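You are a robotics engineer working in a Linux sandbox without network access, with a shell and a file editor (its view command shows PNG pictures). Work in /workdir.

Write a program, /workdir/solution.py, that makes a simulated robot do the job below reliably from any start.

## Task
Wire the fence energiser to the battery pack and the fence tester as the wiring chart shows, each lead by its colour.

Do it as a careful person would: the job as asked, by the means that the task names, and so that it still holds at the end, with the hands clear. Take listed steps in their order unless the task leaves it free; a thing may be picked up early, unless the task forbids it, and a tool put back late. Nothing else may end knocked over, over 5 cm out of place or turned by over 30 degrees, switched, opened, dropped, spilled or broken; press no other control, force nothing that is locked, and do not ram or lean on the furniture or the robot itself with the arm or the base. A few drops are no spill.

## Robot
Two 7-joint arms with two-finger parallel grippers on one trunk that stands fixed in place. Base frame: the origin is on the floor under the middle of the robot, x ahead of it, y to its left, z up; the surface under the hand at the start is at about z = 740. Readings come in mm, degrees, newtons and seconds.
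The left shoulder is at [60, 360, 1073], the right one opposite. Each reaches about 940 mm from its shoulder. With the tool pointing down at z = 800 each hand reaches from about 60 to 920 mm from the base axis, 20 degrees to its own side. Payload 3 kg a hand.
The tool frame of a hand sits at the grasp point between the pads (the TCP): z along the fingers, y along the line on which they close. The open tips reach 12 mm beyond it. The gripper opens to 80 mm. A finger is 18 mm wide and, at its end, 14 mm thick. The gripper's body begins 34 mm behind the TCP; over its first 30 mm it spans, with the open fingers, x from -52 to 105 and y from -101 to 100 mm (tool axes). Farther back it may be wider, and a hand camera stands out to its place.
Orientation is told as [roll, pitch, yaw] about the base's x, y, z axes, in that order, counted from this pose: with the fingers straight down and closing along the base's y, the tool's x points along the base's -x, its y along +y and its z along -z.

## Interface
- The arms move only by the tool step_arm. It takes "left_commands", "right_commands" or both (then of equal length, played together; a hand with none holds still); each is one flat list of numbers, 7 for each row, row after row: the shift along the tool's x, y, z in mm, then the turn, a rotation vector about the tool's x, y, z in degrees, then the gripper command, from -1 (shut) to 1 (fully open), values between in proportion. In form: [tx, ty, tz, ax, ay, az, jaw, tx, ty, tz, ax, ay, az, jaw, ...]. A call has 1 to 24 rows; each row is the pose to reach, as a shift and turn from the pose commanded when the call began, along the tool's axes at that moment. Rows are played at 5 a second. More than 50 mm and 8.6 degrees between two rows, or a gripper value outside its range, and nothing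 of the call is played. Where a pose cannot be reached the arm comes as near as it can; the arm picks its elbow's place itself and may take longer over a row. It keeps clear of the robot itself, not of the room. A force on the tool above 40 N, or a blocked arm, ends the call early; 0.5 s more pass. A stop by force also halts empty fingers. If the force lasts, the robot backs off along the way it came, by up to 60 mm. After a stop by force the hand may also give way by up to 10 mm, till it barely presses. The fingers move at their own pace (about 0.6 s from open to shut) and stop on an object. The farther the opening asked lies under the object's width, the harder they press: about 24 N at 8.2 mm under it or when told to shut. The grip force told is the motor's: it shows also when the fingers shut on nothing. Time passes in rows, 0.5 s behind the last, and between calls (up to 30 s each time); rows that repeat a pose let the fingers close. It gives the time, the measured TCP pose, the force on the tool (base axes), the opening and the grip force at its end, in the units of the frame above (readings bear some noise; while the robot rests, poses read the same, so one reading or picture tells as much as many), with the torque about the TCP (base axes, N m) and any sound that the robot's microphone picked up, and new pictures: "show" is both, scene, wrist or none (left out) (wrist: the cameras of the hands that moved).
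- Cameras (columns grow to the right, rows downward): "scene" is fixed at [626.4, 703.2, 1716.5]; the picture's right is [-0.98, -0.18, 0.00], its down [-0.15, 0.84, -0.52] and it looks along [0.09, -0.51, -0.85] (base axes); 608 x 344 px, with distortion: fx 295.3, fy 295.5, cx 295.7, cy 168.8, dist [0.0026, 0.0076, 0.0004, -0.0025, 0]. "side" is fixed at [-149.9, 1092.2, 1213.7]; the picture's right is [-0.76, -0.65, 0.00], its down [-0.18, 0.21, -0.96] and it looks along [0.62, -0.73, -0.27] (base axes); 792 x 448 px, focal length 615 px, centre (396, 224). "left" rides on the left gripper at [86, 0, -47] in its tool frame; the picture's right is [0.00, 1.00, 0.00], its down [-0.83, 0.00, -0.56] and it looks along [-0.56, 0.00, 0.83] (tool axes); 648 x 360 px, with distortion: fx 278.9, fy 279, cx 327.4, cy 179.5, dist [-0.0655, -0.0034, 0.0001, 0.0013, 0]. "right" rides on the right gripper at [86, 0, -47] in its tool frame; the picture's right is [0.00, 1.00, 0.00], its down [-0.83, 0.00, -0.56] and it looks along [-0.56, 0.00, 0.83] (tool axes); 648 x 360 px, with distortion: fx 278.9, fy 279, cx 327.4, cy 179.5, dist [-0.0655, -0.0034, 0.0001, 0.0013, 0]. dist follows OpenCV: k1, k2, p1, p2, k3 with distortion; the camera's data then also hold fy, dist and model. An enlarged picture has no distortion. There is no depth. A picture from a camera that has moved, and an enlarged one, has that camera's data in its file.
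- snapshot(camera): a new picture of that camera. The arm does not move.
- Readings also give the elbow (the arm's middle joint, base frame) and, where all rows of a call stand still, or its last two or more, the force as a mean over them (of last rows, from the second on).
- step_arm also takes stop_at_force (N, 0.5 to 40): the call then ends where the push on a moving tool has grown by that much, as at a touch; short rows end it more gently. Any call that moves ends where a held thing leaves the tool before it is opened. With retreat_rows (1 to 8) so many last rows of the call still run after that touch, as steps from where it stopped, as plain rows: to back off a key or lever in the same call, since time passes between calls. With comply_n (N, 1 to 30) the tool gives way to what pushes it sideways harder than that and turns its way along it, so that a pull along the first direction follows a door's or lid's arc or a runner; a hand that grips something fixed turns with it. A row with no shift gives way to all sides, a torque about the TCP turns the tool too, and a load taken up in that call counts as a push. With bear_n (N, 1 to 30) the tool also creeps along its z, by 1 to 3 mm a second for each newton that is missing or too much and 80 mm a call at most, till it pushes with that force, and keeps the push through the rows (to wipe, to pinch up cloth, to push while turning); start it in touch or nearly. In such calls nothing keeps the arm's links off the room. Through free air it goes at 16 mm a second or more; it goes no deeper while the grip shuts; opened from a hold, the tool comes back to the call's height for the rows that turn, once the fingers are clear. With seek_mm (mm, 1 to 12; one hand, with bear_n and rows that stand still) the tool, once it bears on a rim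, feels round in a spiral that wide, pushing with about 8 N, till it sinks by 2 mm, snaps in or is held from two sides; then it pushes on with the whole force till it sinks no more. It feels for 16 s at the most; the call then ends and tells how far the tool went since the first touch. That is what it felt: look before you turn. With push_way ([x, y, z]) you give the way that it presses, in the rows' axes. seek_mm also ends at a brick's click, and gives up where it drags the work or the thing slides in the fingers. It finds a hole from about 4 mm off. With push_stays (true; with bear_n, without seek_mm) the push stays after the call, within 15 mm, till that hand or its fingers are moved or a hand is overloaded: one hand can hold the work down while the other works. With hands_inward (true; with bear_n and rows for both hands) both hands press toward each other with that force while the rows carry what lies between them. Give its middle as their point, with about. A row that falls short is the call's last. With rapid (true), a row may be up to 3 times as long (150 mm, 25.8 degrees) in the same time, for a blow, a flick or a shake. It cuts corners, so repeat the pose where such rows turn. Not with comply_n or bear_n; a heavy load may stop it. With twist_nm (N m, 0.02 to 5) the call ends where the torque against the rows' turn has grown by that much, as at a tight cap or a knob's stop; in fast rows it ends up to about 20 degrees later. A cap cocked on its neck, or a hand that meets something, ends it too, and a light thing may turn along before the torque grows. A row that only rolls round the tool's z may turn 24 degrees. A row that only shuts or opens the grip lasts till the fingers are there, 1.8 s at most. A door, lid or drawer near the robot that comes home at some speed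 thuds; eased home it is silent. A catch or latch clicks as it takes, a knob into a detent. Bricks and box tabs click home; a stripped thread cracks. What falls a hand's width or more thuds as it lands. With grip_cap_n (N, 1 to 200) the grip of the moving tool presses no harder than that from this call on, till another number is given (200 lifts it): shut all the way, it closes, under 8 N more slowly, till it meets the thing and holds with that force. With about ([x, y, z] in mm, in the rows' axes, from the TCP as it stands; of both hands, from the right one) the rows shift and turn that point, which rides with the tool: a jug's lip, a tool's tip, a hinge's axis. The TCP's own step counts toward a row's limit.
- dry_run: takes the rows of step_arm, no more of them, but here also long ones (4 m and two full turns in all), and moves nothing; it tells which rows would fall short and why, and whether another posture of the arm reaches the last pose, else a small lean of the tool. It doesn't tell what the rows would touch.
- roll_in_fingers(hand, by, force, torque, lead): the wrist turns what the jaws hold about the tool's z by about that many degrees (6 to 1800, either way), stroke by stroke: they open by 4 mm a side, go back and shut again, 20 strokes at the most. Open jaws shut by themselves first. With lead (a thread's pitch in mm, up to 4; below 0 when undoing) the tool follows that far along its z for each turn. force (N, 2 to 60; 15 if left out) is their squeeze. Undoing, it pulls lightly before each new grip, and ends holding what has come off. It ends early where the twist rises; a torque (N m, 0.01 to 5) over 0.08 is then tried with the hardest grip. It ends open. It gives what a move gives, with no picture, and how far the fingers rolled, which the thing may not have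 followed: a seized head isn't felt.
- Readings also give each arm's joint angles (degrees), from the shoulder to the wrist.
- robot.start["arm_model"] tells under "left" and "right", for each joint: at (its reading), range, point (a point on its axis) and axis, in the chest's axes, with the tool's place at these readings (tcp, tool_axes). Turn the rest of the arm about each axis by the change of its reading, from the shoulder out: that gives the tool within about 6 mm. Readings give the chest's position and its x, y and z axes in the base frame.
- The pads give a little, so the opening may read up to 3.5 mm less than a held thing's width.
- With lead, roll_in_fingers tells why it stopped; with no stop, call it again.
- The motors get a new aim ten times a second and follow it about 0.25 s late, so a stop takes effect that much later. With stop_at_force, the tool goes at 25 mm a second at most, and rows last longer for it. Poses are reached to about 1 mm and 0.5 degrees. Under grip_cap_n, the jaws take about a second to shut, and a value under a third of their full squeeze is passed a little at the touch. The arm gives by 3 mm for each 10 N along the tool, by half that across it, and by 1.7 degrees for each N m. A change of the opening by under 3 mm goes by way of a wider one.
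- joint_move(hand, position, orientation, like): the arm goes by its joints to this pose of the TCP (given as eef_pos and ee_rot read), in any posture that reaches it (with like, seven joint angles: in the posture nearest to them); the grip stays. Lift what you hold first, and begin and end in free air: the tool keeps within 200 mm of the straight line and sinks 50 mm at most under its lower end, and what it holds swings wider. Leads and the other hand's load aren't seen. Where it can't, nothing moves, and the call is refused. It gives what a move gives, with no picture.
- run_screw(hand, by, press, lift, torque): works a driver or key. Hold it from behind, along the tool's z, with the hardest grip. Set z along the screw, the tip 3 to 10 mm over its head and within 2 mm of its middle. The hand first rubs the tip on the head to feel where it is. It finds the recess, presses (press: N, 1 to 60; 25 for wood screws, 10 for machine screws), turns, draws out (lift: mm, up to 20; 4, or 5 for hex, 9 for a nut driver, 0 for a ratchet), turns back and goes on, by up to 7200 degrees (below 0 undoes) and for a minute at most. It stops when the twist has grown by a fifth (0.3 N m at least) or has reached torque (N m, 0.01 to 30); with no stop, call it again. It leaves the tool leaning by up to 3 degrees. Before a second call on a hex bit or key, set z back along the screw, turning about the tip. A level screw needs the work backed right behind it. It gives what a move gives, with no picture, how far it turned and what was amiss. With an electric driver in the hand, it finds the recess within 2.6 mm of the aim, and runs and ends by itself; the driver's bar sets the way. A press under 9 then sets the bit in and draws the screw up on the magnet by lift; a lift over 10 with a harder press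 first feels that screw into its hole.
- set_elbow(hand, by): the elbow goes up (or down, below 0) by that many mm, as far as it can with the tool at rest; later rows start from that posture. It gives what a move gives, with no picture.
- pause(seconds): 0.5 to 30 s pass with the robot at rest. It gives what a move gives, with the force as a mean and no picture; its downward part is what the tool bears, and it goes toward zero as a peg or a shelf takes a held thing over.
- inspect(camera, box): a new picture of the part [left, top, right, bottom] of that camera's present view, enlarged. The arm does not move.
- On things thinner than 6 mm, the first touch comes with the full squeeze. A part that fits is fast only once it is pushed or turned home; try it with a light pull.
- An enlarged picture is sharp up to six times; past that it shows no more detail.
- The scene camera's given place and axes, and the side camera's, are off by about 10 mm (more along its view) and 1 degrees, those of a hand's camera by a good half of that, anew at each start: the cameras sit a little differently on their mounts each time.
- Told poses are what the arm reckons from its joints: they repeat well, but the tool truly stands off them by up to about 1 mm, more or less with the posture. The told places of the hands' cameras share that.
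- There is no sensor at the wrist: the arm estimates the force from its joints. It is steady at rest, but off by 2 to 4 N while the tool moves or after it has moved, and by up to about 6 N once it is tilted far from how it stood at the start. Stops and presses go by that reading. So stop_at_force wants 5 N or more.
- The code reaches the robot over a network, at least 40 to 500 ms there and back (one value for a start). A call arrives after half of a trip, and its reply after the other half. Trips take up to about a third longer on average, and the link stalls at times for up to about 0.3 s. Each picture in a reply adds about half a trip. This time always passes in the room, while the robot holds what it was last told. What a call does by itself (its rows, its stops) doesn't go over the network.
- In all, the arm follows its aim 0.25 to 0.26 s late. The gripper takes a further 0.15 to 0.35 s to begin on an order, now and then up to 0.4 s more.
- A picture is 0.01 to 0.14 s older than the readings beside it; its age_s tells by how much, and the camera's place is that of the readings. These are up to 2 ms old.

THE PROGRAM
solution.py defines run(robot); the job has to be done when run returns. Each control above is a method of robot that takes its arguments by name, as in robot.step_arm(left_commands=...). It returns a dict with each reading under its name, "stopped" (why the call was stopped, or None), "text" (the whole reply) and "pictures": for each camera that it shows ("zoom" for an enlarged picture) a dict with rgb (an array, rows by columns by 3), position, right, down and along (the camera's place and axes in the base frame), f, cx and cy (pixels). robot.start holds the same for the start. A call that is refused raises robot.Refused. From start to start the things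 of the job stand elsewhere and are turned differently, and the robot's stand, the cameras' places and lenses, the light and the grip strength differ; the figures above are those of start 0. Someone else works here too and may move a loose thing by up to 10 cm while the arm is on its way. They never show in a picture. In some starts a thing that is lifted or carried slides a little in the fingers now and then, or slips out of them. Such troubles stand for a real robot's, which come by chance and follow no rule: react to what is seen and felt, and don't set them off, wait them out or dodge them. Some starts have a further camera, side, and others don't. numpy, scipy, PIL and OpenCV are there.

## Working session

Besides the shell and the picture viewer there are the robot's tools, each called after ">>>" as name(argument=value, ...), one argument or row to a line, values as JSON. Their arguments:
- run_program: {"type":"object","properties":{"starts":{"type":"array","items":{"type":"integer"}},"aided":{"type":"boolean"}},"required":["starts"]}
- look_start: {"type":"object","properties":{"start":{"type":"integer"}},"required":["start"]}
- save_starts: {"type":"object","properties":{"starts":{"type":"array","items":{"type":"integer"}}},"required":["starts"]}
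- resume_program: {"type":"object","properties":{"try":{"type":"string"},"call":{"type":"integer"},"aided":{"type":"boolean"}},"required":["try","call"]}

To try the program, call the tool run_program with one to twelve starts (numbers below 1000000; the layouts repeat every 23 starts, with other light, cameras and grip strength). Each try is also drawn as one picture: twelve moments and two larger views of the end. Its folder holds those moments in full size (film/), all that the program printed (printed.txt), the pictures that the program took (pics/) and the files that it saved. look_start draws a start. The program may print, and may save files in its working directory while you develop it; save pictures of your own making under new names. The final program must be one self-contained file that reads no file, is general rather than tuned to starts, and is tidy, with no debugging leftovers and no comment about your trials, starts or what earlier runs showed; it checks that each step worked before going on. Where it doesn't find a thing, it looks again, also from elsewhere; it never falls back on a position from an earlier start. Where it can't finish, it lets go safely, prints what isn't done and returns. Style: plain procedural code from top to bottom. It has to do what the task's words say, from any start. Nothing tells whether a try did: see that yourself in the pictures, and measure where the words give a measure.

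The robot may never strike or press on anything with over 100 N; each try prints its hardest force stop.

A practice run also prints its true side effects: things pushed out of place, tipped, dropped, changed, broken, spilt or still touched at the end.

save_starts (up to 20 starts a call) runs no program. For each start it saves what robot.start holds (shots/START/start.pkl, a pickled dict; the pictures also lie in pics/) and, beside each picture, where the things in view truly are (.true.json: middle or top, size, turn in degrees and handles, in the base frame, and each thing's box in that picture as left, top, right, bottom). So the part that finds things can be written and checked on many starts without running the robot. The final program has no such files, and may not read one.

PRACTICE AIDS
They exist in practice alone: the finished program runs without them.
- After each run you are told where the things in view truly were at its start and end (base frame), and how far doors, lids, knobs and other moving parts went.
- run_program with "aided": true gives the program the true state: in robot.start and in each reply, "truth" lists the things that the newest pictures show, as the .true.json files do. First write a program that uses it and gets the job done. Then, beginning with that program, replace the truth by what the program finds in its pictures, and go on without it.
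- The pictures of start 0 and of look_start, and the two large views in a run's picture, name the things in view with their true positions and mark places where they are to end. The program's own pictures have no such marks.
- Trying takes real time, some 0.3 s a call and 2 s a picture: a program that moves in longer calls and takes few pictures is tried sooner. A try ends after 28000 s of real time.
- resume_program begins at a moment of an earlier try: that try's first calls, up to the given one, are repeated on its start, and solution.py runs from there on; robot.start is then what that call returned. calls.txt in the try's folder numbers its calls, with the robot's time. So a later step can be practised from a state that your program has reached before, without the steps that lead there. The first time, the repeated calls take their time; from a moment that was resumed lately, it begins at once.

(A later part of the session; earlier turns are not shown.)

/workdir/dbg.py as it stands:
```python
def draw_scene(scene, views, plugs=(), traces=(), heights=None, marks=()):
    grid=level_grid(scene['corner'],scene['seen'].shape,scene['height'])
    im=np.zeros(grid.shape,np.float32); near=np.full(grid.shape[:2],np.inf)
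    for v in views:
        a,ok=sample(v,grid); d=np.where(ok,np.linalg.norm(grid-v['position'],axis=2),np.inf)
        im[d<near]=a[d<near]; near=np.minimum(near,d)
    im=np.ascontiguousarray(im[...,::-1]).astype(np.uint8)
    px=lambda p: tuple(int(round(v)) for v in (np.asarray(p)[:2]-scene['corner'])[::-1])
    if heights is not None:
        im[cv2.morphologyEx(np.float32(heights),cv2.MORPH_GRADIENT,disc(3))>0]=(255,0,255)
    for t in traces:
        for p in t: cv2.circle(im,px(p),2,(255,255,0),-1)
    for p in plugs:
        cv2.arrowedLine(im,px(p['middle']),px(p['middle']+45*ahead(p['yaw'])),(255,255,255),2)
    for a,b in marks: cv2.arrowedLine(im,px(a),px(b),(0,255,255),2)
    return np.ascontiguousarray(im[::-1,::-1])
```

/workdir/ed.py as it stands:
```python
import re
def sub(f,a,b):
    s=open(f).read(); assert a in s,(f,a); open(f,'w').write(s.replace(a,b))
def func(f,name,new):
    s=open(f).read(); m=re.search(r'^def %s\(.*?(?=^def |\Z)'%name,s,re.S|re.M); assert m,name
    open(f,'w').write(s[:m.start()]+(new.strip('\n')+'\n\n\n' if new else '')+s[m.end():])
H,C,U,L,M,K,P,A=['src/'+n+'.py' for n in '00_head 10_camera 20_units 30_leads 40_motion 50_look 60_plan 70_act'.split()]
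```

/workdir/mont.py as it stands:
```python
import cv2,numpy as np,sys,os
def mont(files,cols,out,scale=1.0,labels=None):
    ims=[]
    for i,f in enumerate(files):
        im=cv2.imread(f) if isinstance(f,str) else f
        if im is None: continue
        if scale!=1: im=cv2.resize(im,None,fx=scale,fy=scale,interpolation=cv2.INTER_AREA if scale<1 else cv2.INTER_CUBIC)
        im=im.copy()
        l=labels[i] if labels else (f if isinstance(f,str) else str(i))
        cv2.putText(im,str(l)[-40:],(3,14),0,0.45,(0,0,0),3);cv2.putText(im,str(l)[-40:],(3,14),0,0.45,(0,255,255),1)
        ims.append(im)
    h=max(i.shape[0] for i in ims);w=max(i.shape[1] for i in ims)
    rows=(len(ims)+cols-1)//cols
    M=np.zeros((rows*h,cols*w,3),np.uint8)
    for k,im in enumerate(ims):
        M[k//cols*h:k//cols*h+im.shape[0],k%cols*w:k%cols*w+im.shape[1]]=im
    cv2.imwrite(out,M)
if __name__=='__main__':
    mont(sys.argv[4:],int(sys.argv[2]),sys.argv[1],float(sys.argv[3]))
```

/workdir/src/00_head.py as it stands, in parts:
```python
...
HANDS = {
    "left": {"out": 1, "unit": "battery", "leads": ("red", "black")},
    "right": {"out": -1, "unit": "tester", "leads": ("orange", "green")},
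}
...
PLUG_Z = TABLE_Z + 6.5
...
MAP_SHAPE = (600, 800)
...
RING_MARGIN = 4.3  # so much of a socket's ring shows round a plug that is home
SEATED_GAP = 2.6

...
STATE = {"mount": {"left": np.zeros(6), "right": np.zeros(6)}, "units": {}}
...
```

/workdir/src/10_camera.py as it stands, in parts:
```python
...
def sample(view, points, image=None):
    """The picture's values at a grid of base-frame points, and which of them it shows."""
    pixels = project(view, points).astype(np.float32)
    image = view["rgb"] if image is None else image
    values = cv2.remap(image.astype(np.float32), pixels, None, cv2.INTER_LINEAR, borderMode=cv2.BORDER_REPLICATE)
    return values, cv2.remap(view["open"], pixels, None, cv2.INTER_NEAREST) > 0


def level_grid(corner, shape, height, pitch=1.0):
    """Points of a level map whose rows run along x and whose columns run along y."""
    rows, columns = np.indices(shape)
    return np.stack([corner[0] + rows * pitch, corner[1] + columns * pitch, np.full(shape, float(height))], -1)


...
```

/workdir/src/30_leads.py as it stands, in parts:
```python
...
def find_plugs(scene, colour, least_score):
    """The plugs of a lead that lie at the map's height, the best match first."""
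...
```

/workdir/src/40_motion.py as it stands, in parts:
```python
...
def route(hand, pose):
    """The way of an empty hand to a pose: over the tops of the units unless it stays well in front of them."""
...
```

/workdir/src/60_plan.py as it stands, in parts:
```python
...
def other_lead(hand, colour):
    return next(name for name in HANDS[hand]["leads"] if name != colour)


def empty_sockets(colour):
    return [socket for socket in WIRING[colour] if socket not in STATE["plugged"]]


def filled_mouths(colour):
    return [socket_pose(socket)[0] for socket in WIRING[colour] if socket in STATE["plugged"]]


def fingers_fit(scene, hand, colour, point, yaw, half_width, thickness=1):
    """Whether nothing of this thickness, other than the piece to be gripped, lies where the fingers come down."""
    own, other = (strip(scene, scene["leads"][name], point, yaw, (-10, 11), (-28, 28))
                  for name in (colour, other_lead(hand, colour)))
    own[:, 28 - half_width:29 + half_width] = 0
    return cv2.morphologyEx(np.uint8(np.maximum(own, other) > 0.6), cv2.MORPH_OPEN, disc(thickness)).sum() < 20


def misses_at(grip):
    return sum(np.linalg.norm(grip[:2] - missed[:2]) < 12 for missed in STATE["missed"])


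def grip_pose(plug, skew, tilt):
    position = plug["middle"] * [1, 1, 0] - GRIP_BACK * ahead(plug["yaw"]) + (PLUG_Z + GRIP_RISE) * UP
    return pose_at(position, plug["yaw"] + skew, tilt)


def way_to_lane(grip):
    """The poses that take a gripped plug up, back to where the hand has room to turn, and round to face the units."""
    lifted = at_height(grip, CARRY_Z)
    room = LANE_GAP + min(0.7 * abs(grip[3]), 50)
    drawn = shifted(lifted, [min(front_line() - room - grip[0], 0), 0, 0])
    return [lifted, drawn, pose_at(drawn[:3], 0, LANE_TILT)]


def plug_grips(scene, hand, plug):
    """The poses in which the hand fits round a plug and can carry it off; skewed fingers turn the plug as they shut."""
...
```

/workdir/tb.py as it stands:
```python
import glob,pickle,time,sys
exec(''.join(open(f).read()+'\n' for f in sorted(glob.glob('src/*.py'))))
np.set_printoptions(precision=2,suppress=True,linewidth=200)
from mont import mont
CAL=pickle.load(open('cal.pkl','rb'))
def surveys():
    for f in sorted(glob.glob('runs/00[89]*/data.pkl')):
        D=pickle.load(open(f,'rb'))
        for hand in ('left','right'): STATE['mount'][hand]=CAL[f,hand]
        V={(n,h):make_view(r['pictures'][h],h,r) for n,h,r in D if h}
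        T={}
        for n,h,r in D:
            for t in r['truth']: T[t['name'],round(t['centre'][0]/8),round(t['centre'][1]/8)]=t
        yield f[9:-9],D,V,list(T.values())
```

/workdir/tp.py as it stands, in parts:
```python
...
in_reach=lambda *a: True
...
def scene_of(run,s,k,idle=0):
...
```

```bash
cd /workdir && cat src/40_motion.py src/50_look.py; cat build.py dbg_run.py t9.py odd.sh
```

```text
# ---------------------------------------------------------------- motion
# A pose is [x, y, z, yaw, tilt, roll]. At yaw 0 the hand's camera is on the far side; tilt leans the wrist back.

def pose_at(position, yaw, tilt):
    return np.array([*position, yaw, tilt, 0.0])


def shifted(pose, shift):
    return np.concatenate([pose[:3] + shift, pose[3:]])


def at_height(pose, height):
    return shifted(pose, (height - pose[2]) * UP)


def tool_axes(pose):
    return Rotation.from_euler("ZYX", pose[3:] * [1, -1, 1], degrees=True).as_matrix() @ FLIP


def measured_pose(hand):
    position, axes = told_pose(STATE["reading"], hand)
    return np.concatenate([position, Rotation.from_matrix(axes @ FLIP).as_euler("ZYX", degrees=True) * [1, -1, 1]])


def way_points(start, poses, stride):
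    """The path from a pose through others, cut into steps no longer than the stride."""
    points = []
    for before, after in zip([start, *poses], poses):
        steps = max(np.linalg.norm(after[:3] - before[:3]), 6 * np.linalg.norm(after[3:] - before[3:]), 1) / stride
        points.extend(np.linspace(before, after, math.ceil(steps) + 1)[1:])
    return points


def rows_for(hand, points):
    start = STATE["aim"][hand]
    back = tool_axes(start).T
    rows = [[*back @ (point[:3] - start[:3]), *Rotation.from_matrix(back @ tool_axes(point)).as_rotvec(degrees=True),
             STATE["jaw"][hand] / 40 - 1] for point in points]
    return {hand + "_commands": np.ravel(rows).tolist()}


def move(robot, hand, poses, stride=FAST, jaw=None, **options):
    """Takes a hand through the poses; tells whether it arrived without being stopped."""
    if jaw is not None:
        STATE["jaw"][hand] = jaw
    points = way_points(STATE["aim"][hand], [*poses, poses[-1]], stride)
    for first in range(0, len(points), 24):
        part = points[first:first + 24]
        STATE["reading"] = robot.step_arm(**rows_for(hand, part), **options)
        if STATE["reading"]["stopped"] or np.abs(measured_pose(hand) - part[-1]).max() > 5:
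            STATE["aim"][hand] = measured_pose(hand)
            return False
        STATE["aim"][hand] = part[-1]
    return True


def set_jaw(robot, hand, jaw):
    """Opens or shuts the fingers where the hand stands."""
    move(robot, hand, [STATE["aim"][hand]] * 2, jaw=jaw)


def swing(robot, hand, pose):
    """Goes to a pose by the joints, into the posture with the elbow out; the hand stays where it is if that is refused."""
    angles = Rotation.from_matrix(tool_axes(pose) @ TOOL_DOWN).as_euler("xyz", degrees=True).tolist()
    try:
        STATE["reading"] = robot.joint_move(hand=hand, position=pose[:3].tolist(), orientation=angles, like=ELBOW_OUT)
    except robot.Refused:
        return
    STATE["aim"][hand] = measured_pose(hand) if STATE["reading"]["stopped"] else pose


def in_reach(robot, hand, poses):
    return "every row is in reach" in robot.dry_run(**rows_for(hand, poses))["text"]


def route(hand, pose):
    """The way of an empty hand to a pose: over the tops of the units unless it stays well in front of them."""
    start = STATE["aim"][hand]
    if max(start[0], pose[0]) < front_line() - 60 and max(abs(start[3]), abs(pose[3])) < 20:
        height = TABLE_Z + 100
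    else:
        height = TRAVEL_Z
    return [at_height(start, max(start[2], height)), at_height(pose, max(pose[2], height)), pose]


def travel(robot, hand, pose, jaw=JAW_WIDE):
    """Takes an empty hand to a pose; an arm that gets stuck on the way is first put into a better posture."""
    if move(robot, hand, route(hand, pose), jaw=jaw):
        return True
    move(robot, hand, [at_height(STATE["aim"][hand], TRAVEL_Z + 80)])
    swing(robot, hand, look_pose(hand, "rest"))
    return move(robot, hand, route(hand, pose))


def picture(robot, hand):
    return make_view(robot.snapshot(camera=hand)["pictures"][hand], hand, STATE["reading"])


def hand_points():
    """Points all through the hand and its fingers, in the tool's axes."""
    blocks = HAND_BLOCKS + [((-9, 9), (-27, 27), (-10, 12)), ((-12, 12), (-38, 38), (-34, -10))]
    spans = [[np.linspace(low, high, math.ceil((high - low) / 18) + 1) for low, high in block] for block in blocks]
    return np.array([point for span in spans for point in itertools.product(*span)])


def hand_clear(scene, poses):
    """Whether the hand stays off all obstacles on its way through the poses."""
    for pose in [poses[0], *way_points(poses[0], poses[1:], 40)]:
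        points = pose[:3] + STATE["hand_points"] @ tool_axes(pose).T
        if (points[:, 2] < look_up(scene, scene["heights"], points)).any():
            return False
    return True

# ---------------------------------------------------------------- looking round

def front_line():
    """How far ahead the nearest corner of any unit is."""
    return min(unit_corners(name)[:, 0].min() for name in STATE["units"])


def look_pose(hand, kind, shift=(0, 0)):
    """A place to look from, reckoned from where the row of units was found."""
    x, y, z, yaw, tilt = {
        "turned": (-65, 380, 200, 90, 10),
        "far": (40, 320, 215, 20, 32),
        "near": (-150, 290, 250, 20, 35),
        "sockets": (-135, 120, 110, 0, 55),
        "rest": (-130, 380, 280, 25, 25),
    }[kind]
    out = HANDS[hand]["out"]
    pose = pose_at(STATE["bench"] + [x + shift[0], out * (y + shift[1]), z], out * yaw, tilt)
    if kind == "sockets":
        pose[0] = min(pose[0], front_line() - 115 + shift[0])
    return pose


def find_bench(views):
    """Where the energiser's face is, searched round the largest green patch; None if no view shows it."""
    grid = level_grid((400, -500), (140, 220), TABLE_Z + UNITS["energiser"]["height"], 5.0)
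    green, shown = np.zeros(grid.shape[:2]), np.zeros(grid.shape[:2])
    for view in views:
        image, seen = sample(view, grid, tints(view))
        green += seen & (image[..., 0] < -0.3) & (image[..., 1] > -0.3)
        shown += seen
    lid = cv2.blur((green / np.maximum(shown, 1)) ** 2, (43, 21))
    near = np.append(grid[np.unravel_index(lid.argmax(), lid.shape)][:2], TABLE_Z)
    unit = max((find_unit(view, "energiser", near) for view in views), key=lambda unit: unit["score"])
    return unit["middle"] if unit["score"] > UNIT_SCORE else None


def map_corner(hand):
    return look_pose(hand, "near")[:2] - [170, MAP_SHAPE[1] / 2]


def look_from(robot, hand, kind, shift=(0, 0)):
    travel(robot, hand, look_pose(hand, kind, shift))
    return picture(robot, hand)


def refind_unit(view, name):
    """Brings a unit's place up to date; tells whether the view showed it. A poorer match will do where it last stood."""
    last = STATE["units"][name]
    unit = find_unit(view, name, last["middle"], last["yaw"])
    unmoved = np.linalg.norm(unit["middle"] - last["middle"]) < 6 and abs(unit["yaw"] - last["yaw"]) < 3
    if unit["score"] < (0.7 if unmoved else 1.0) * UNIT_SCORE:
        return False
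    STATE["units"][name] = unit
    return True


def look_at_sockets(robot, hand):
    """A view of this hand's sockets, in which both of their units were found again; None if they were not."""
    for shift in LOOK_SHIFTS:
        view = look_from(robot, hand, "sockets", shift)
        if all([refind_unit(view, name) for name in ("energiser", HANDS[hand]["unit"])]):
            return view
    return None


def look_at_leads(robot, hand, idle):
    """A map of this hand's side of the table with its obstacles, from a new place after each look that led to nothing."""
    shift = LOOK_SHIFTS[idle]
    views = [look_from(robot, hand, "near", shift)]
    swing(robot, hand, look_pose(hand, "near", shift))
    views.append(look_from(robot, hand, "far", shift))
    scene = level_map(views, map_corner(hand), MAP_SHAPE, PLUG_Z - 1)
    scene.update(idle=idle, heights=obstacle_heights(scene, MARGINS[idle]))
    scene["on_table"] = cv2.erode(np.float32(scene["heights"]), disc(15 + 2 * MARGINS[idle])) < TABLE_Z + 80
    scene["on_table"][:int(STATE["edge"] - scene["corner"][0]) - 10] = False
    return scene


def get_bearings(robot):
    """Finds the row of units and the table's edge, and calibrates both cameras; tells whether all that worked."""
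    views = [make_view(robot.start["pictures"][hand], hand, robot.start) for hand in HANDS]
    for shift in ([80, 0, 60], [-160, 0, 0]):
        if find_bench(views) is None:
            for hand in HANDS:
                move(robot, hand, [shifted(STATE["aim"][hand], shift)])
            views = [picture(robot, hand) for hand in HANDS]
    STATE["bench"] = find_bench(views)
    if STATE["bench"] is None:
        return False
    for name, left in (("battery", 180), ("energiser", 0), ("tester", -180)):
        STATE["units"][name] = {"middle": STATE["bench"] + [0, left, 0], "yaw": 0.0}
    for hand in HANDS:
        swing(robot, hand, look_pose(hand, "turned"))
        views = [look_from(robot, hand, "turned")]
        for shift in LOOK_SHIFTS:
            views += [look_from(robot, hand, kind, shift) for kind in ("far", "sockets", "near")]
            if calibrate(hand, views, map_corner(hand)):
                break
        else:
            return False
        for name in ("energiser", HANDS[hand]["unit"]):
            refind_unit(views[-2], name)
        STATE["edge"] = table_edge(views[-1], map_corner(hand))
    middles = np.array([unit["middle"] for unit in STATE["units"].values()])
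    STATE["bench"] = np.array([middles[:, 0].max(), middles[:, 1].mean(), TABLE_Z])
    return True

import glob,sys,re
s='\n\n\n'.join(open(f).read().strip('\n') for f in sorted(glob.glob('src/*.py')))+'\n'
if 'final' in sys.argv: s=''.join(l for l in s.splitlines(True) if '# DEBUG' not in l)
if 'final' not in sys.argv: s+='\n\n'+open('dbg.py').read()+open('dbg_run.py').read()
for f in sys.argv[1:]:
    if f.endswith('.py'): s+='\n'+open(f).read()
open('solution.py','w').write(s); compile(s,'solution.py','exec')

import pickle, time, traceback
np.set_printoptions(precision=1, suppress=True, linewidth=220)
LOG = open('log.txt', 'w'); DB = {'n': 0, 'views': [], 'scene': None}
def say(*a):
    print('%6.1f' % STATE['reading']['time'], *a, file=LOG); LOG.flush()
class Spy:
    def __init__(s, r): s.r = r; s.start = r.start; s.Refused = r.Refused; s.n = 0
    def __getattr__(s, name):
        def f(**k):
            s.n += 1
            r = getattr(s.r, name)(**k)
            h = k.get('hand') or ('left' if 'left_commands' in k else 'right')
            if name in ('step_arm', 'joint_move'):
                print('      #%d' % s.n, h[0], r[h + '_eef_pos'], r[h + '_ee_rot'], 'F', r[h + '_contact_force'], 'w', r[h + '_width'], 'q', [int(q) for q in r[h + '_joint angles']], ('STOP ' + r['stopped']) if r['stopped'] else '', ('HEARD ' + str(r['heard'])) if r.get('heard') else '', r.get('the %s tool went since the first touch' % h, ''), file=LOG)
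            if name == 'dry_run' and 'every row' not in r['text']: say('   dry', r['text'][:200].replace('\n', ' '))
            if name in ('snapshot', 'inspect'): DB['truth'] = r.get('truth'); DB['call'] = s.n
            return r
        return f
def wrap(name, after=None, before=None):
    f = globals()[name]
    def g(*a, **k):
        if before: before(*a)
        r = f(*a, **k)
        if after: after(r, *a)
        return r
    globals()[name] = g
def keep(v, *a):
    import copy
    DB['views'].append(dict(view={k: x for k, x in v.items() if k != 'tints'}, call=DB['call'], truth=DB.get('truth'), by=[f.name for f in traceback.extract_stack() if f.name not in ('g', 'keep')][-3:],
        state=copy.deepcopy({k: x for k, x in STATE.items() if k not in ('reading', 'hand_points')})))
wrap('picture', keep)
wrap('level_map', lambda r, views, *a: r.update(views=views))
def flush():
    if DB['scene']:
        sc, P = DB['scene']; DB['n'] += 1
        cv2.imwrite('map_%02d.jpg' % DB['n'], draw_scene(sc, sc['views'], [p for c, p in P], [trace_cable(sc, c, p)[::2] for c, p in P], sc['heights'], DB['marks']))
    DB['scene'] = None
def seen(r, scene, hand, *a):
    flush(); DB['scene'] = (scene, r); DB['marks'] = []
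    say('MAP', DB['n'] + 1, hand, ' | '.join('%s %s %.0f %.2f' % (c, p['middle'][:2], p['yaw'], p['score']) for c, p in r))
wrap('loose_plugs', seen)
wrap('buried_length', lambda r, s, h, c, p: r > 0.3 and say('  buried', c, round(float(r), 1)))
wrap('find_unit', lambda r, v, n, *a: say('  unit', n, r['middle'][:2], round(float(r['yaw']), 1), round(float(r['score']), 2)))
def tugging(robot, hand, c, poses):
    say('TUG', c, poses[0][:5], '->', poses[-1][:5]); DB['marks'] += list(zip(poses[1:], poses[2:]))
wrap('shift_lead', lambda r,*a: r or say('  TUGFAIL'), tugging)
def picking(robot, hand, c, p, g):
    say('PICK', c, g[:5], 'skew', g[3]-p['yaw']); DB['marks'].append((g[:3] - 100 * ahead(g[3] + 90), g[:3] + 100 * ahead(g[3] + 90)))
wrap('pick', lambda r, *a: say('  picked' if r is not None else '  PICKFAIL', r), picking)
wrap('plug_in', lambda r, robot, h, s, *a: say('PLUGGED' if r else 'PLUGFAIL', s))
wrap('calibrate', lambda r, h, *a: say('calib', h, r, STATE['mount'][h]))
wrap('get_bearings', lambda r, *a: say('bearings', r, STATE.get('bench'), STATE.get('edge')))
wrap('seating_gap', lambda r, v, s: say('  gap' if r < 2.1 else '  GAP', s, round(float(r), 1)))
wrap('plug_in_fingers', lambda r, *a: say('  held', r))
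wrap('find_hole', lambda r, ro, h, home: say('  hole' if r else '  HOLEFAIL', round(float(short_of(h, home)), 1)))
wrap('press', lambda r, *a: DB.update(snap=DB['snap'] or 'snap' in str(STATE['reading'].get('heard'))))
wrap('push_home', lambda r, ro, h, home: say('  press' if DB['snap'] else '  SNAPFAIL', round(float(short_of(h, home)), 1)), lambda *a: DB.update(snap=False))
wrap('move', lambda r, ro, h, poses, *a: r or STATE['reading']['stopped'] or 'let_go' in [f.name for f in traceback.extract_stack()] or say('  SHORT', h, poses[-1], STATE['aim'][h]))
real_run = run
def run(robot):
    try:
        real_run(Spy(robot))
    except Exception:
        say('CRASH', traceback.format_exc()); print(traceback.format_exc())
    flush(); say('END', sorted(STATE['plugged']).__len__())
    pickle.dump(DB['views'], open('views.pkl', 'wb'))
exec(open('tp.py').read())
ims=[];L=[]
for a in sys.argv[1:]:
    run,s,ks=a.split(':')
    for k in ks.split(','):
        sc,hand=scene_of(run,int(s),int(k.split('/')[0]),int((k+'/0').split('/')[1])); STATE.setdefault('last_lead',None); STATE['missed']=[]
        t=time.time(); P=loose_plugs(sc,hand,0.6); marks=[]; extra=[]; msg='none'
        for c,p in P:
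            g=plan_pick(None,sc,hand,c,p)
            if g is not None: marks=[(g[:3]-100*ahead(g[3]+90),g[:3]+100*ahead(g[3]+90))]; msg=f'pick {c} {g[3]-p["yaw"]:.0f} {g[4]}'; break
            ps=plan_shift(None,sc,hand,c,p)
            if ps is not None: marks=list(zip(ps[1:],ps[2:])); extra=[STATE['predicted']]; msg=f'tug {c} '+LOG.getvalue().split('predicted')[-1][:4]+' %.0f %.0f'%tuple(ps[0][3:5]); break
        print(a,k,msg,round(time.time()-t,1))
        ims.append(draw_scene(sc,sc['views'],[p for c,p in P]+extra,[],sc['heights'],marks)[60:,100:700]); L.append(f'{s}:{k} {msg}')
mont(ims,5,'v/a.png',0.55,L)
for f in runs/$1_start*/log.txt; do echo "== ${f:14:-8} tugs $(grep -c ' TUG ' $f) picks $(grep -c ' PICK ' $f) presses $(grep -c ' press ' $f) maps $(grep -c ' MAP ' $f) stops $(grep -c STOP $f) minunit $(grep ' unit ' $f | awk '$1>1{print $NF}' | sort -n | head -1)"; grep -E "FAIL|SHORT|GAP|CRASH|dry|limit|thud|pop|Refus|DROP" $f | cut -c1-${2:-150}; cat ${f%log.txt}printed.txt; done
```

```bash
cd /workdir && ls runs | tail -30; cat maps.py; python maps.py 016 261:1-8; cp v/a.png v/b.png; ls runs | grep -E "215|123"
```

```text
013_start133
013_start134
013_start135
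013_start136
014_start211
014_start214
014_start215
014_start221
014_start223
014_start224
014_start226
014_start228
015_start230
015_start231
015_start232
015_start233
015_start235
015_start236
015_start239
015_start240
015_start241
015_start242
015_start243
015_start245
016_start248
016_start250
016_start252
016_start256
016_start261
016_start270
import sys,cv2,glob
from mont import mont
ims=[];L=[]
for a in sys.argv[2:]:
    s,r=a.split(':'); lo,hi=(r.split('-')*2)[:2]
    for k in range(int(lo),int(hi)+1):
        im=cv2.imread(f'runs/{sys.argv[1]}_start{s}/map_{k:02d}.jpg')
        if im is not None: ims.append(im[60:,100:700]);L.append(f'{s}:{k}')
mont(ims,min(5,len(ims)),'v/a.png',0.55 if len(ims)>3 else 0.9,L)
012_start123
013_start123
014_start215
```

View /workdir/v/b.png

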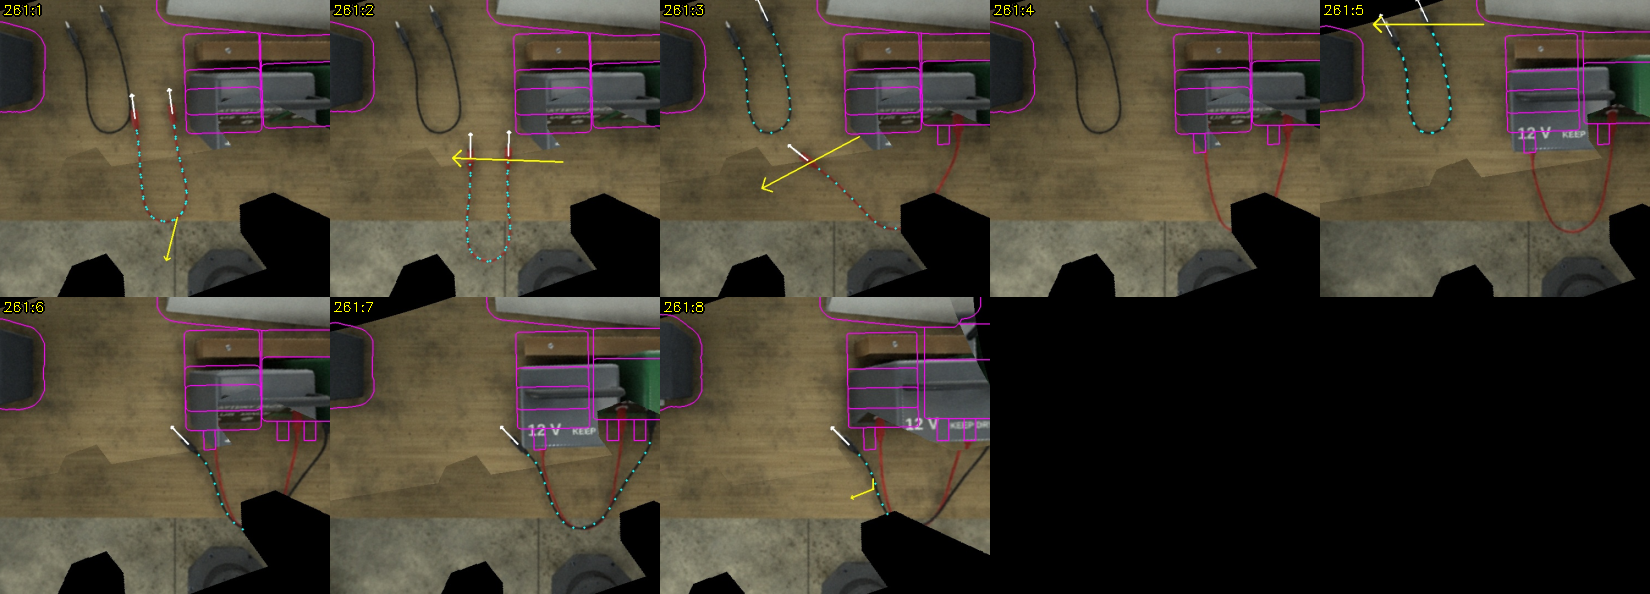

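```bash
cd /workdir && cat > e7.py <<'EOF'
from ed import *
sub(H, "SEATED_GAP = 2.6", "SEATED_GAP = 2.1")
func(P, "plan_pick", '''def would_wedge(hand, colour, plug):
    """Whether carrying this plug from beside the units would trail the lead's other end against plugs already in."""
    beside = plug["middle"][0] > STATE["units"][HANDS[hand]["unit"]]["middle"][0] + 30
    return beside and not filled_mouths(colour) and not empty_sockets(other_lead(hand, colour))


def plan_pick(robot, scene, hand, colour, plug):
    """A pose in which to take a plug as it lies, or None. Awkward plugs are taken only when little else is left."""
    if scene["idle"] < 1 and would_wedge(hand, colour, plug):
        return None
    if scene["idle"] < 2 and not fingers_fit(scene, hand, colour, grip_pose(plug, 0, 0)[:3], plug["yaw"], 10):
        return None
    for grip in plug_grips(scene, hand, plug):
        if misses_at(grip) < 2 and in_reach(robot, hand, route(hand, grip) + way_to_lane(grip)):
            return grip
    return None
''')
EOF
python e7.py && python build.py && cat tp.py && python - <<'EOF'
import glob,re
for f in sorted(glob.glob('runs/01[3-6]_start*/log.txt')):
    n=0;last=None
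    for l in open(f):
        if ' MAP ' in l: last=l
        if 'PLUGGED' in l: n+=1
        m=re.search(r' PICK (\w+) \[ *([\d.]+) +(-?[\d.]+)',l)
        if m and n in(2,6) and float(m[2])>745: print(f[5:-8],last.split()[2],m[1],m[2],m[3])
EOF
```

```text
import sys,io,copy
exec(open('tb.py').read()); exec(open('dbg.py').read())
LOG=io.StringIO()
in_reach=lambda *a: True
_c={}
def load(run,s):
    if (run,s) not in _c: _c.clear(); _c[run,s]=pickle.load(open(f'runs/{run}_start{s}/views.pkl','rb'))
    return _c[run,s]
def scene_of(run,s,k,idle=0):
    D=[d for d in load(run,s) if 'look_at_leads' in d['by']]
    if 2*k>len(D): return None,None
    a,b=D[2*k-2:2*k]; STATE.update(copy.deepcopy(b['state'])); STATE['hand_points']=hand_points()
    hand=a['view']['hand']; it=iter([a['view'],b['view']])
    global look_from,swing
    look_from=lambda *x: next(it); swing=lambda *x: True
    sc=look_at_leads(None,hand,idle); sc['views']=[a['view'],b['view']]
    return sc,hand
013_start117 4 black 879. 522.7
013_start123 4 black 914.3 496.1
013_start124 10 orange 784.8 -295.1
013_start130 8 orange 874.6 -201.4
013_start133 9 orange 791.7 -296.3
013_start135 4 black 851.1 486.9
013_start136 10 orange 923.2 -278.6
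014_start214 11 orange 906.9 -286.5
014_start215 4 black 914.6 498.
014_start228 14 orange 921.1 -277.7
015_start230 14 green 764.5 -242.9
015_start231 4 black 810.7 543.5
015_start232 4 black 877.9 523.6
015_start235 8 orange 785.8 -271.2
015_start239 10 orange 781.9 -296.3
015_start240 11 orange 839.5 -263.9
015_start241 9 orange 829.6 -270.
015_start243 4 black 818.6 512.5
015_start245 8 orange 873.8 -204.
016_start248 10 orange 792.5 -296.6
016_start250 8 black 850.9 486.9
016_start252 4 black 844.8 478.5
016_start252 14 orange 780. -294.4
016_start261 5 black 913.4 495.3
```

```bash
cd /workdir && python t9.py 014:215:4 015:231:4 015:232:4 015:243:4 016:250:8 016:252:4,14 016:261:5 014:214:11 014:228:14 015:230:14 015:235:8 015:240:11 015:241:9 015:245:8 2>&1 | tail -20
```

```text
014:215:4 4 tug black  56  115 0 2.4
015:231:4 4 tug black  34  53 0 2.3
015:232:4 4 tug black  46  109 0 2.4
015:243:4 4 tug black  36  81 0 2.1
016:250:8 8 tug black  40  65 0 2.3
016:252:4,14 4 tug black  41  84 0 2.2
016:252:4,14 14 tug orange  32  -72 0 2.3
016:261:5 5 none 0.5
014:214:11 11 tug orange  53  -68 30 2.5
014:228:14 14 tug orange  51  -87 0 2.5
015:230:14 14 pick green 24 35.0 0.6
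015:235:8 8 tug orange  25  -73 0 2.3
015:240:11 11 tug orange  39  -43 0 2.5
015:241:9 9 tug orange  37  -76 0 2.3
015:245:8 8 tug orange  40  -118 0 2.2
```

View /workdir/v/a.png

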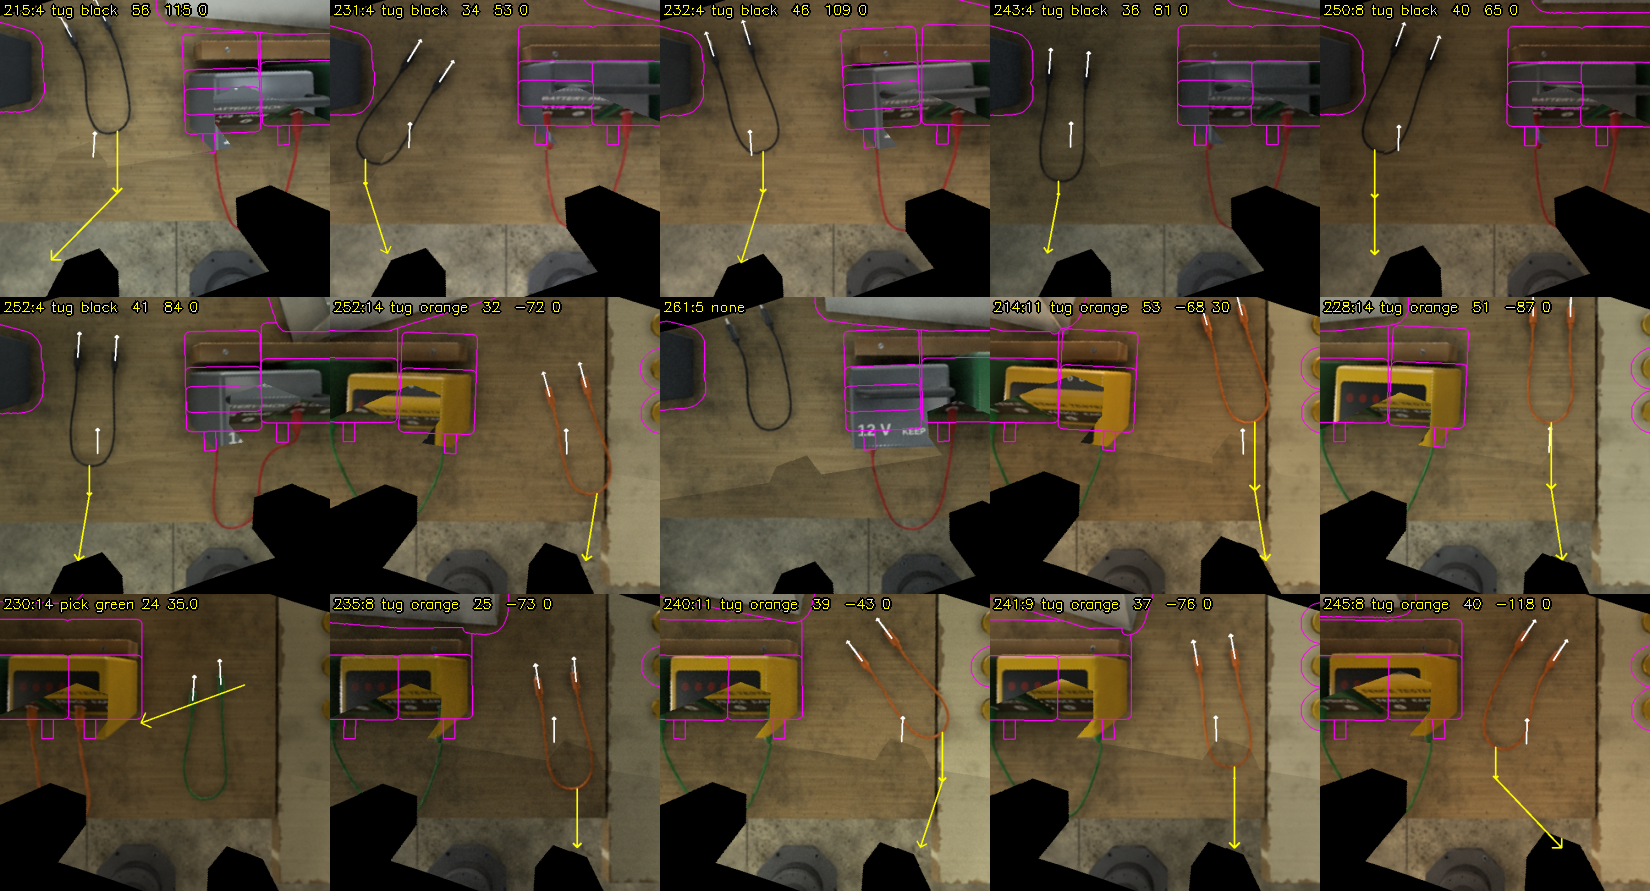

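```bash
cd /workdir && grep " MAP " runs/016_start261/log.txt runs/014_start215/log.txt runs/013_start123/log.txt | cut -c1-220 | head -40; python - <<'EOF'
import glob,re,collections
S=collections.defaultdict(list)
for f in sorted(glob.glob('runs/01[4-6]_start*/log.txt')):
    for l in open(f):
        if ' MAP ' in l:
            for m in re.finditer(r'(\w+) \[ *([\d.]+) +(-?[\d.]+) *\] (-?\d+) ([\d.]+)',l): S[m[1]].append((float(m[5]),f[5:-8],m[2]))
for c,v in S.items(): print(c,len(v),sorted(v)[:10])
EOF
```

```text
runs/016_start261/log.txt:  64.5 MAP 1 left red [752. 380.] 8 0.86 | red [742.4 447.7] 8 0.77
runs/016_start261/log.txt: 107.5 MAP 2 left red [674.6 369.2] -2 0.87 | red [670.3 438.1] 0 0.84
runs/016_start261/log.txt: 154.6 MAP 3 left red [667.1 424.7] 52 0.87 | black [920.4 498.2] 24 0.64
runs/016_start261/log.txt: 202.8 MAP 4 left 
runs/016_start261/log.txt: 216.3 MAP 5 left black [919.8 498.2] 24 0.58 | black [892.3 562.3] 28 0.60
runs/016_start261/log.txt: 270.4 MAP 6 left black [690.4 350.4] 44 0.79
runs/016_start261/log.txt: 284.0 MAP 7 left black [690.5 351.3] 44 0.78
runs/016_start261/log.txt: 298.2 MAP 8 left black [689.8 349.8] 45 0.80
runs/016_start261/log.txt: 334.4 MAP 9 left black [655.8 376.9] 61 0.82
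runs/016_start261/log.txt: 371.1 MAP 10 left black [661.5 421.6] 75 0.80
runs/016_start261/log.txt: 406.8 MAP 11 left black [625.1 400.1] 74 0.81
runs/016_start261/log.txt: 451.2 MAP 12 left black [674.8 230.9] 13 0.84
runs/016_start261/log.txt: 485.5 MAP 13 left black [665.3 212.9] 8 0.83
runs/016_start261/log.txt: 543.7 MAP 14 right green [ 883.2 -172.7] -36 0.85 | green [ 844.5 -228.1] -36 0.84 | orange [ 720.2 -270.3] 12 0.85
runs/016_start261/log.txt: 592.3 MAP 15 right green [ 681.  -124.6] -42 0.83 | green [ 627. -212.] -50 0.76 | orange [ 669.3 -175.1] 14 0.83 | orange [ 719.  -270.3] 11 0.85
runs/016_start261/log.txt: 629.7 MAP 16 right green [630.5 -93.9] -18 0.83 | green [ 626.5 -211.2] -44 0.81 | orange [ 669.1 -175. ] 14 0.84 | orange [ 720.1 -269.7] 11 0.83
runs/016_start261/log.txt: 682.1 MAP 17 right green [ 618.4 -208.6] -68 0.82 | orange [ 669.4 -175. ] 14 0.83 | orange [ 720.7 -269.8] 11 0.85
runs/016_start261/log.txt: 719.5 MAP 18 right green [ 687.1 -107.8] -60 0.87 | orange [ 667.3 -175.9] 16 0.84 | orange [ 720.  -269.8] 11 0.85
runs/016_start261/log.txt: 769.9 MAP 19 right orange [ 668.7 -175.3] 16 0.85 | orange [ 719.  -269.9] 11 0.85
runs/016_start261/log.txt: 805.6 MAP 20 right orange [ 644.8 -161.7] 29 0.84 | orange [ 718.7 -269.3] 6 0.85
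runs/016_start261/log.txt: 858.4 MAP 21 right orange [ 691.7 -236.1] -52 0.81
runs/014_start215/log.txt:  68.1 MAP 1 left red [751.3 379.7] 8 0.87 | red [742.8 447.6] 8 0.77 | black [920.7 501. ] 26 0.67 | black [891.7 563.3] 28 0.67
runs/014_start215/log.txt: 113.2 MAP 2 left red [674.9 375.1] -10 0.85 | red [671.3 442.1] -6 0.81 | black [921.  501.1] 26 0.68 | black [891.8 563.2] 28 0.66
runs/014_start215/log.txt: 166.2 MAP 3 left red [668.2 427.6] 52 0.87 | black [920.6 501.2] 26 0.66 | black [891.5 563.3] 28 0.65
runs/014_start215/log.txt: 217.4 MAP 4 left black [920.9 500.9] 25 0.69 | black [891.8 563.2] 28 0.66
runs/014_start215/log.txt: 273.0 MAP 5 left black [690.9 351.2] 44 0.82
runs/014_start215/log.txt: 287.1 MAP 6 left black [689.7 351.7] 44 0.81
runs/014_start215/log.txt: 301.7 MAP 7 left black [691.2 352. ] 45 0.83
runs/014_start215/log.txt: 338.9 MAP 8 left black [655.5 379.4] 61 0.84
runs/014_start215/log.txt: 396.5 MAP 9 right green [ 883.5 -173.6] -35 0.86 | green [ 844.3 -229.2] -36 0.84 | orange [ 721.5 -271. ] 12 0.86
runs/014_start215/log.txt: 446.7 MAP 10 right green [ 685.2 -129.8] -38 0.85 | green [ 628.4 -213.1] -47 0.82 | orange [ 672.9 -178. ] 13 0.84 | orange [ 720.3 -270.8] 11 0.86
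runs/014_start215/log.txt: 499.8 MAP 11 right green [ 625.5 -213.9] -69 0.81 | orange [ 674.5 -176.2] 12 0.85 | orange [ 721.1 -271. ] 11 0.86
runs/014_start215/log.txt: 555.1 MAP 12 right orange [ 674.  -176.3] 14 0.85 | orange [ 720.9 -270.9] 11 0.87
runs/014_start215/log.txt: 606.4 MAP 13 right orange [ 701.5 -242. ] -52 0.86
runs/013_start123/log.txt:  58.5 MAP 1 left red [751.9 379. ] 7 0.83 | red [742.7 446.8] 8 0.77 | black [920.8 499. ] 25 0.67 | black [892.6 560.7] 26 0.66
runs/013_start123/log.txt: 100.8 MAP 2 left red [672.9 370. ] 0 0.83 | red [669.  436.4] 0 0.83 | black [920.7 498.9] 26 0.67 | black [892.5 560.3] 25 0.67
runs/013_start123/log.txt: 153.4 MAP 3 left red [667.  424.9] 52 0.87 | black [920.8 499.1] 25 0.68 | black [892.3 560.3] 25 0.64
runs/013_start123/log.txt: 206.0 MAP 4 left black [920.6 499.1] 26 0.67 | black [892.5 560.4] 25 0.67
runs/013_start123/log.txt: 266.1 MAP 5 left black [695.5 359.1] 45 0.80
runs/013_start123/log.txt: 295.5 MAP 6 left black [695.5 359. ] 45 0.80
black 261 [(0.58, '016_start261', '919.8'), (0.6, '015_start231', '699.2'), (0.6, '016_start261', '892.3'), (0.62, '016_start256', '682.'), (0.64, '016_start261', '920.4'), (0.65, '014_start215', '891.5'), (0.65, '016_start256', '682.'), (0.66, '014_start214', '682.8'), (0.66, '014_start215', '891.8'), (0.66, '014_start215', '891.8')]
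red 182 [(0.66, '014_start221', '650.6'), (0.72, '015_start235', '694.6'), (0.74, '015_start230', '698.4'), (0.74, '015_start231', '691.7'), (0.76, '014_start221', '679.'), (0.76, '016_start250', '700.9'), (0.76, '016_start252', '920.2'), (0.76, '016_start256', '701.9'), (0.77, '014_start215', '742.8'), (0.77, '015_start230', '680.2')]
green 152 [(0.76, '016_start252', '666.6'), (0.76, '016_start261', '627.'), (0.76, '016_start270', '681.1'), (0.77, '015_start232', '683.1'), (0.77, '016_start270', '652.'), (0.77, '016_start270', '652.1'), (0.78, '014_start211', '694.1'), (0.78, '014_start221', '671.3'), (0.78, '014_start221', '687.3'), (0.78, '014_start223', '684.3')]
orange 274 [(0.62, '016_start270', '673.'), (0.63, '015_start230', '675.6'), (0.63, '015_start230', '691.'), (0.63, '016_start270', '672.8'), (0.64, '015_start230', '635.3'), (0.66, '014_start226', '666.7'), (0.67, '016_start270', '672.'), (0.68, '016_start270', '671.5'), (0.69, '015_start230', '606.3'), (0.69, '015_start230', '662.6')]
```

```bash
cd /workdir && grep -n "would_wedge" -A4 src/60_plan.py | head -30; grep -n SEATED_GAP src/00_head.py; cat > t15.py <<'EOF'
exec(open('tp.py').read())
ims=[];L=[]
for run,s,k,idle in [('016',261,4,0),('016',261,5,1),('014',215,4,0),('015',232,4,0)]:
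    sc,hand=scene_of(run,s,k,idle)
    c=(np.array([900,530])-sc['corner']).astype(int)
    grid=level_grid(sc['corner'],MAP_SHAPE,PLUG_Z-1)
    im,_=sample(sc['views'][1],grid)
    sl=np.s_[c[0]-60:c[0]+60,c[1]-70:c[1]+70]
    a=np.uint8(np.clip(im[sl][::-1,::-1,::-1]*1.6,0,255)); m=np.uint8(np.dstack([sc['leads']['black'][sl][::-1,::-1]*255]*3))
    ims.append(cv2.resize(np.vstack([a,m]),None,fx=2.7,fy=2.7,interpolation=cv2.INTER_CUBIC)); L.append(f'{s}:{k} '+' '.join('%.2f'%p['score'] for p in find_plugs(sc,'black',0.3)))
mont(ims,4,'v/a.png',1,L)
EOF
python t15.py
```

```text
57:def would_wedge(hand, colour, plug):
58-    """Whether carrying this plug from beside the units would trail the lead's other end against plugs already in."""
59-    beside = plug["middle"][0] > STATE["units"][HANDS[hand]["unit"]]["middle"][0] + 30
60-    return beside and not filled_mouths(colour) and not empty_sockets(other_lead(hand, colour))
61-
--
65:    if scene["idle"] < 1 and would_wedge(hand, colour, plug):
66-        return None
67-    if scene["idle"] < 2 and not fingers_fit(scene, hand, colour, grip_pose(plug, 0, 0)[:3], plug["yaw"], 10):
68-        return None
69-    for grip in plug_grips(scene, hand, plug):
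61:SEATED_GAP = 2.1
```

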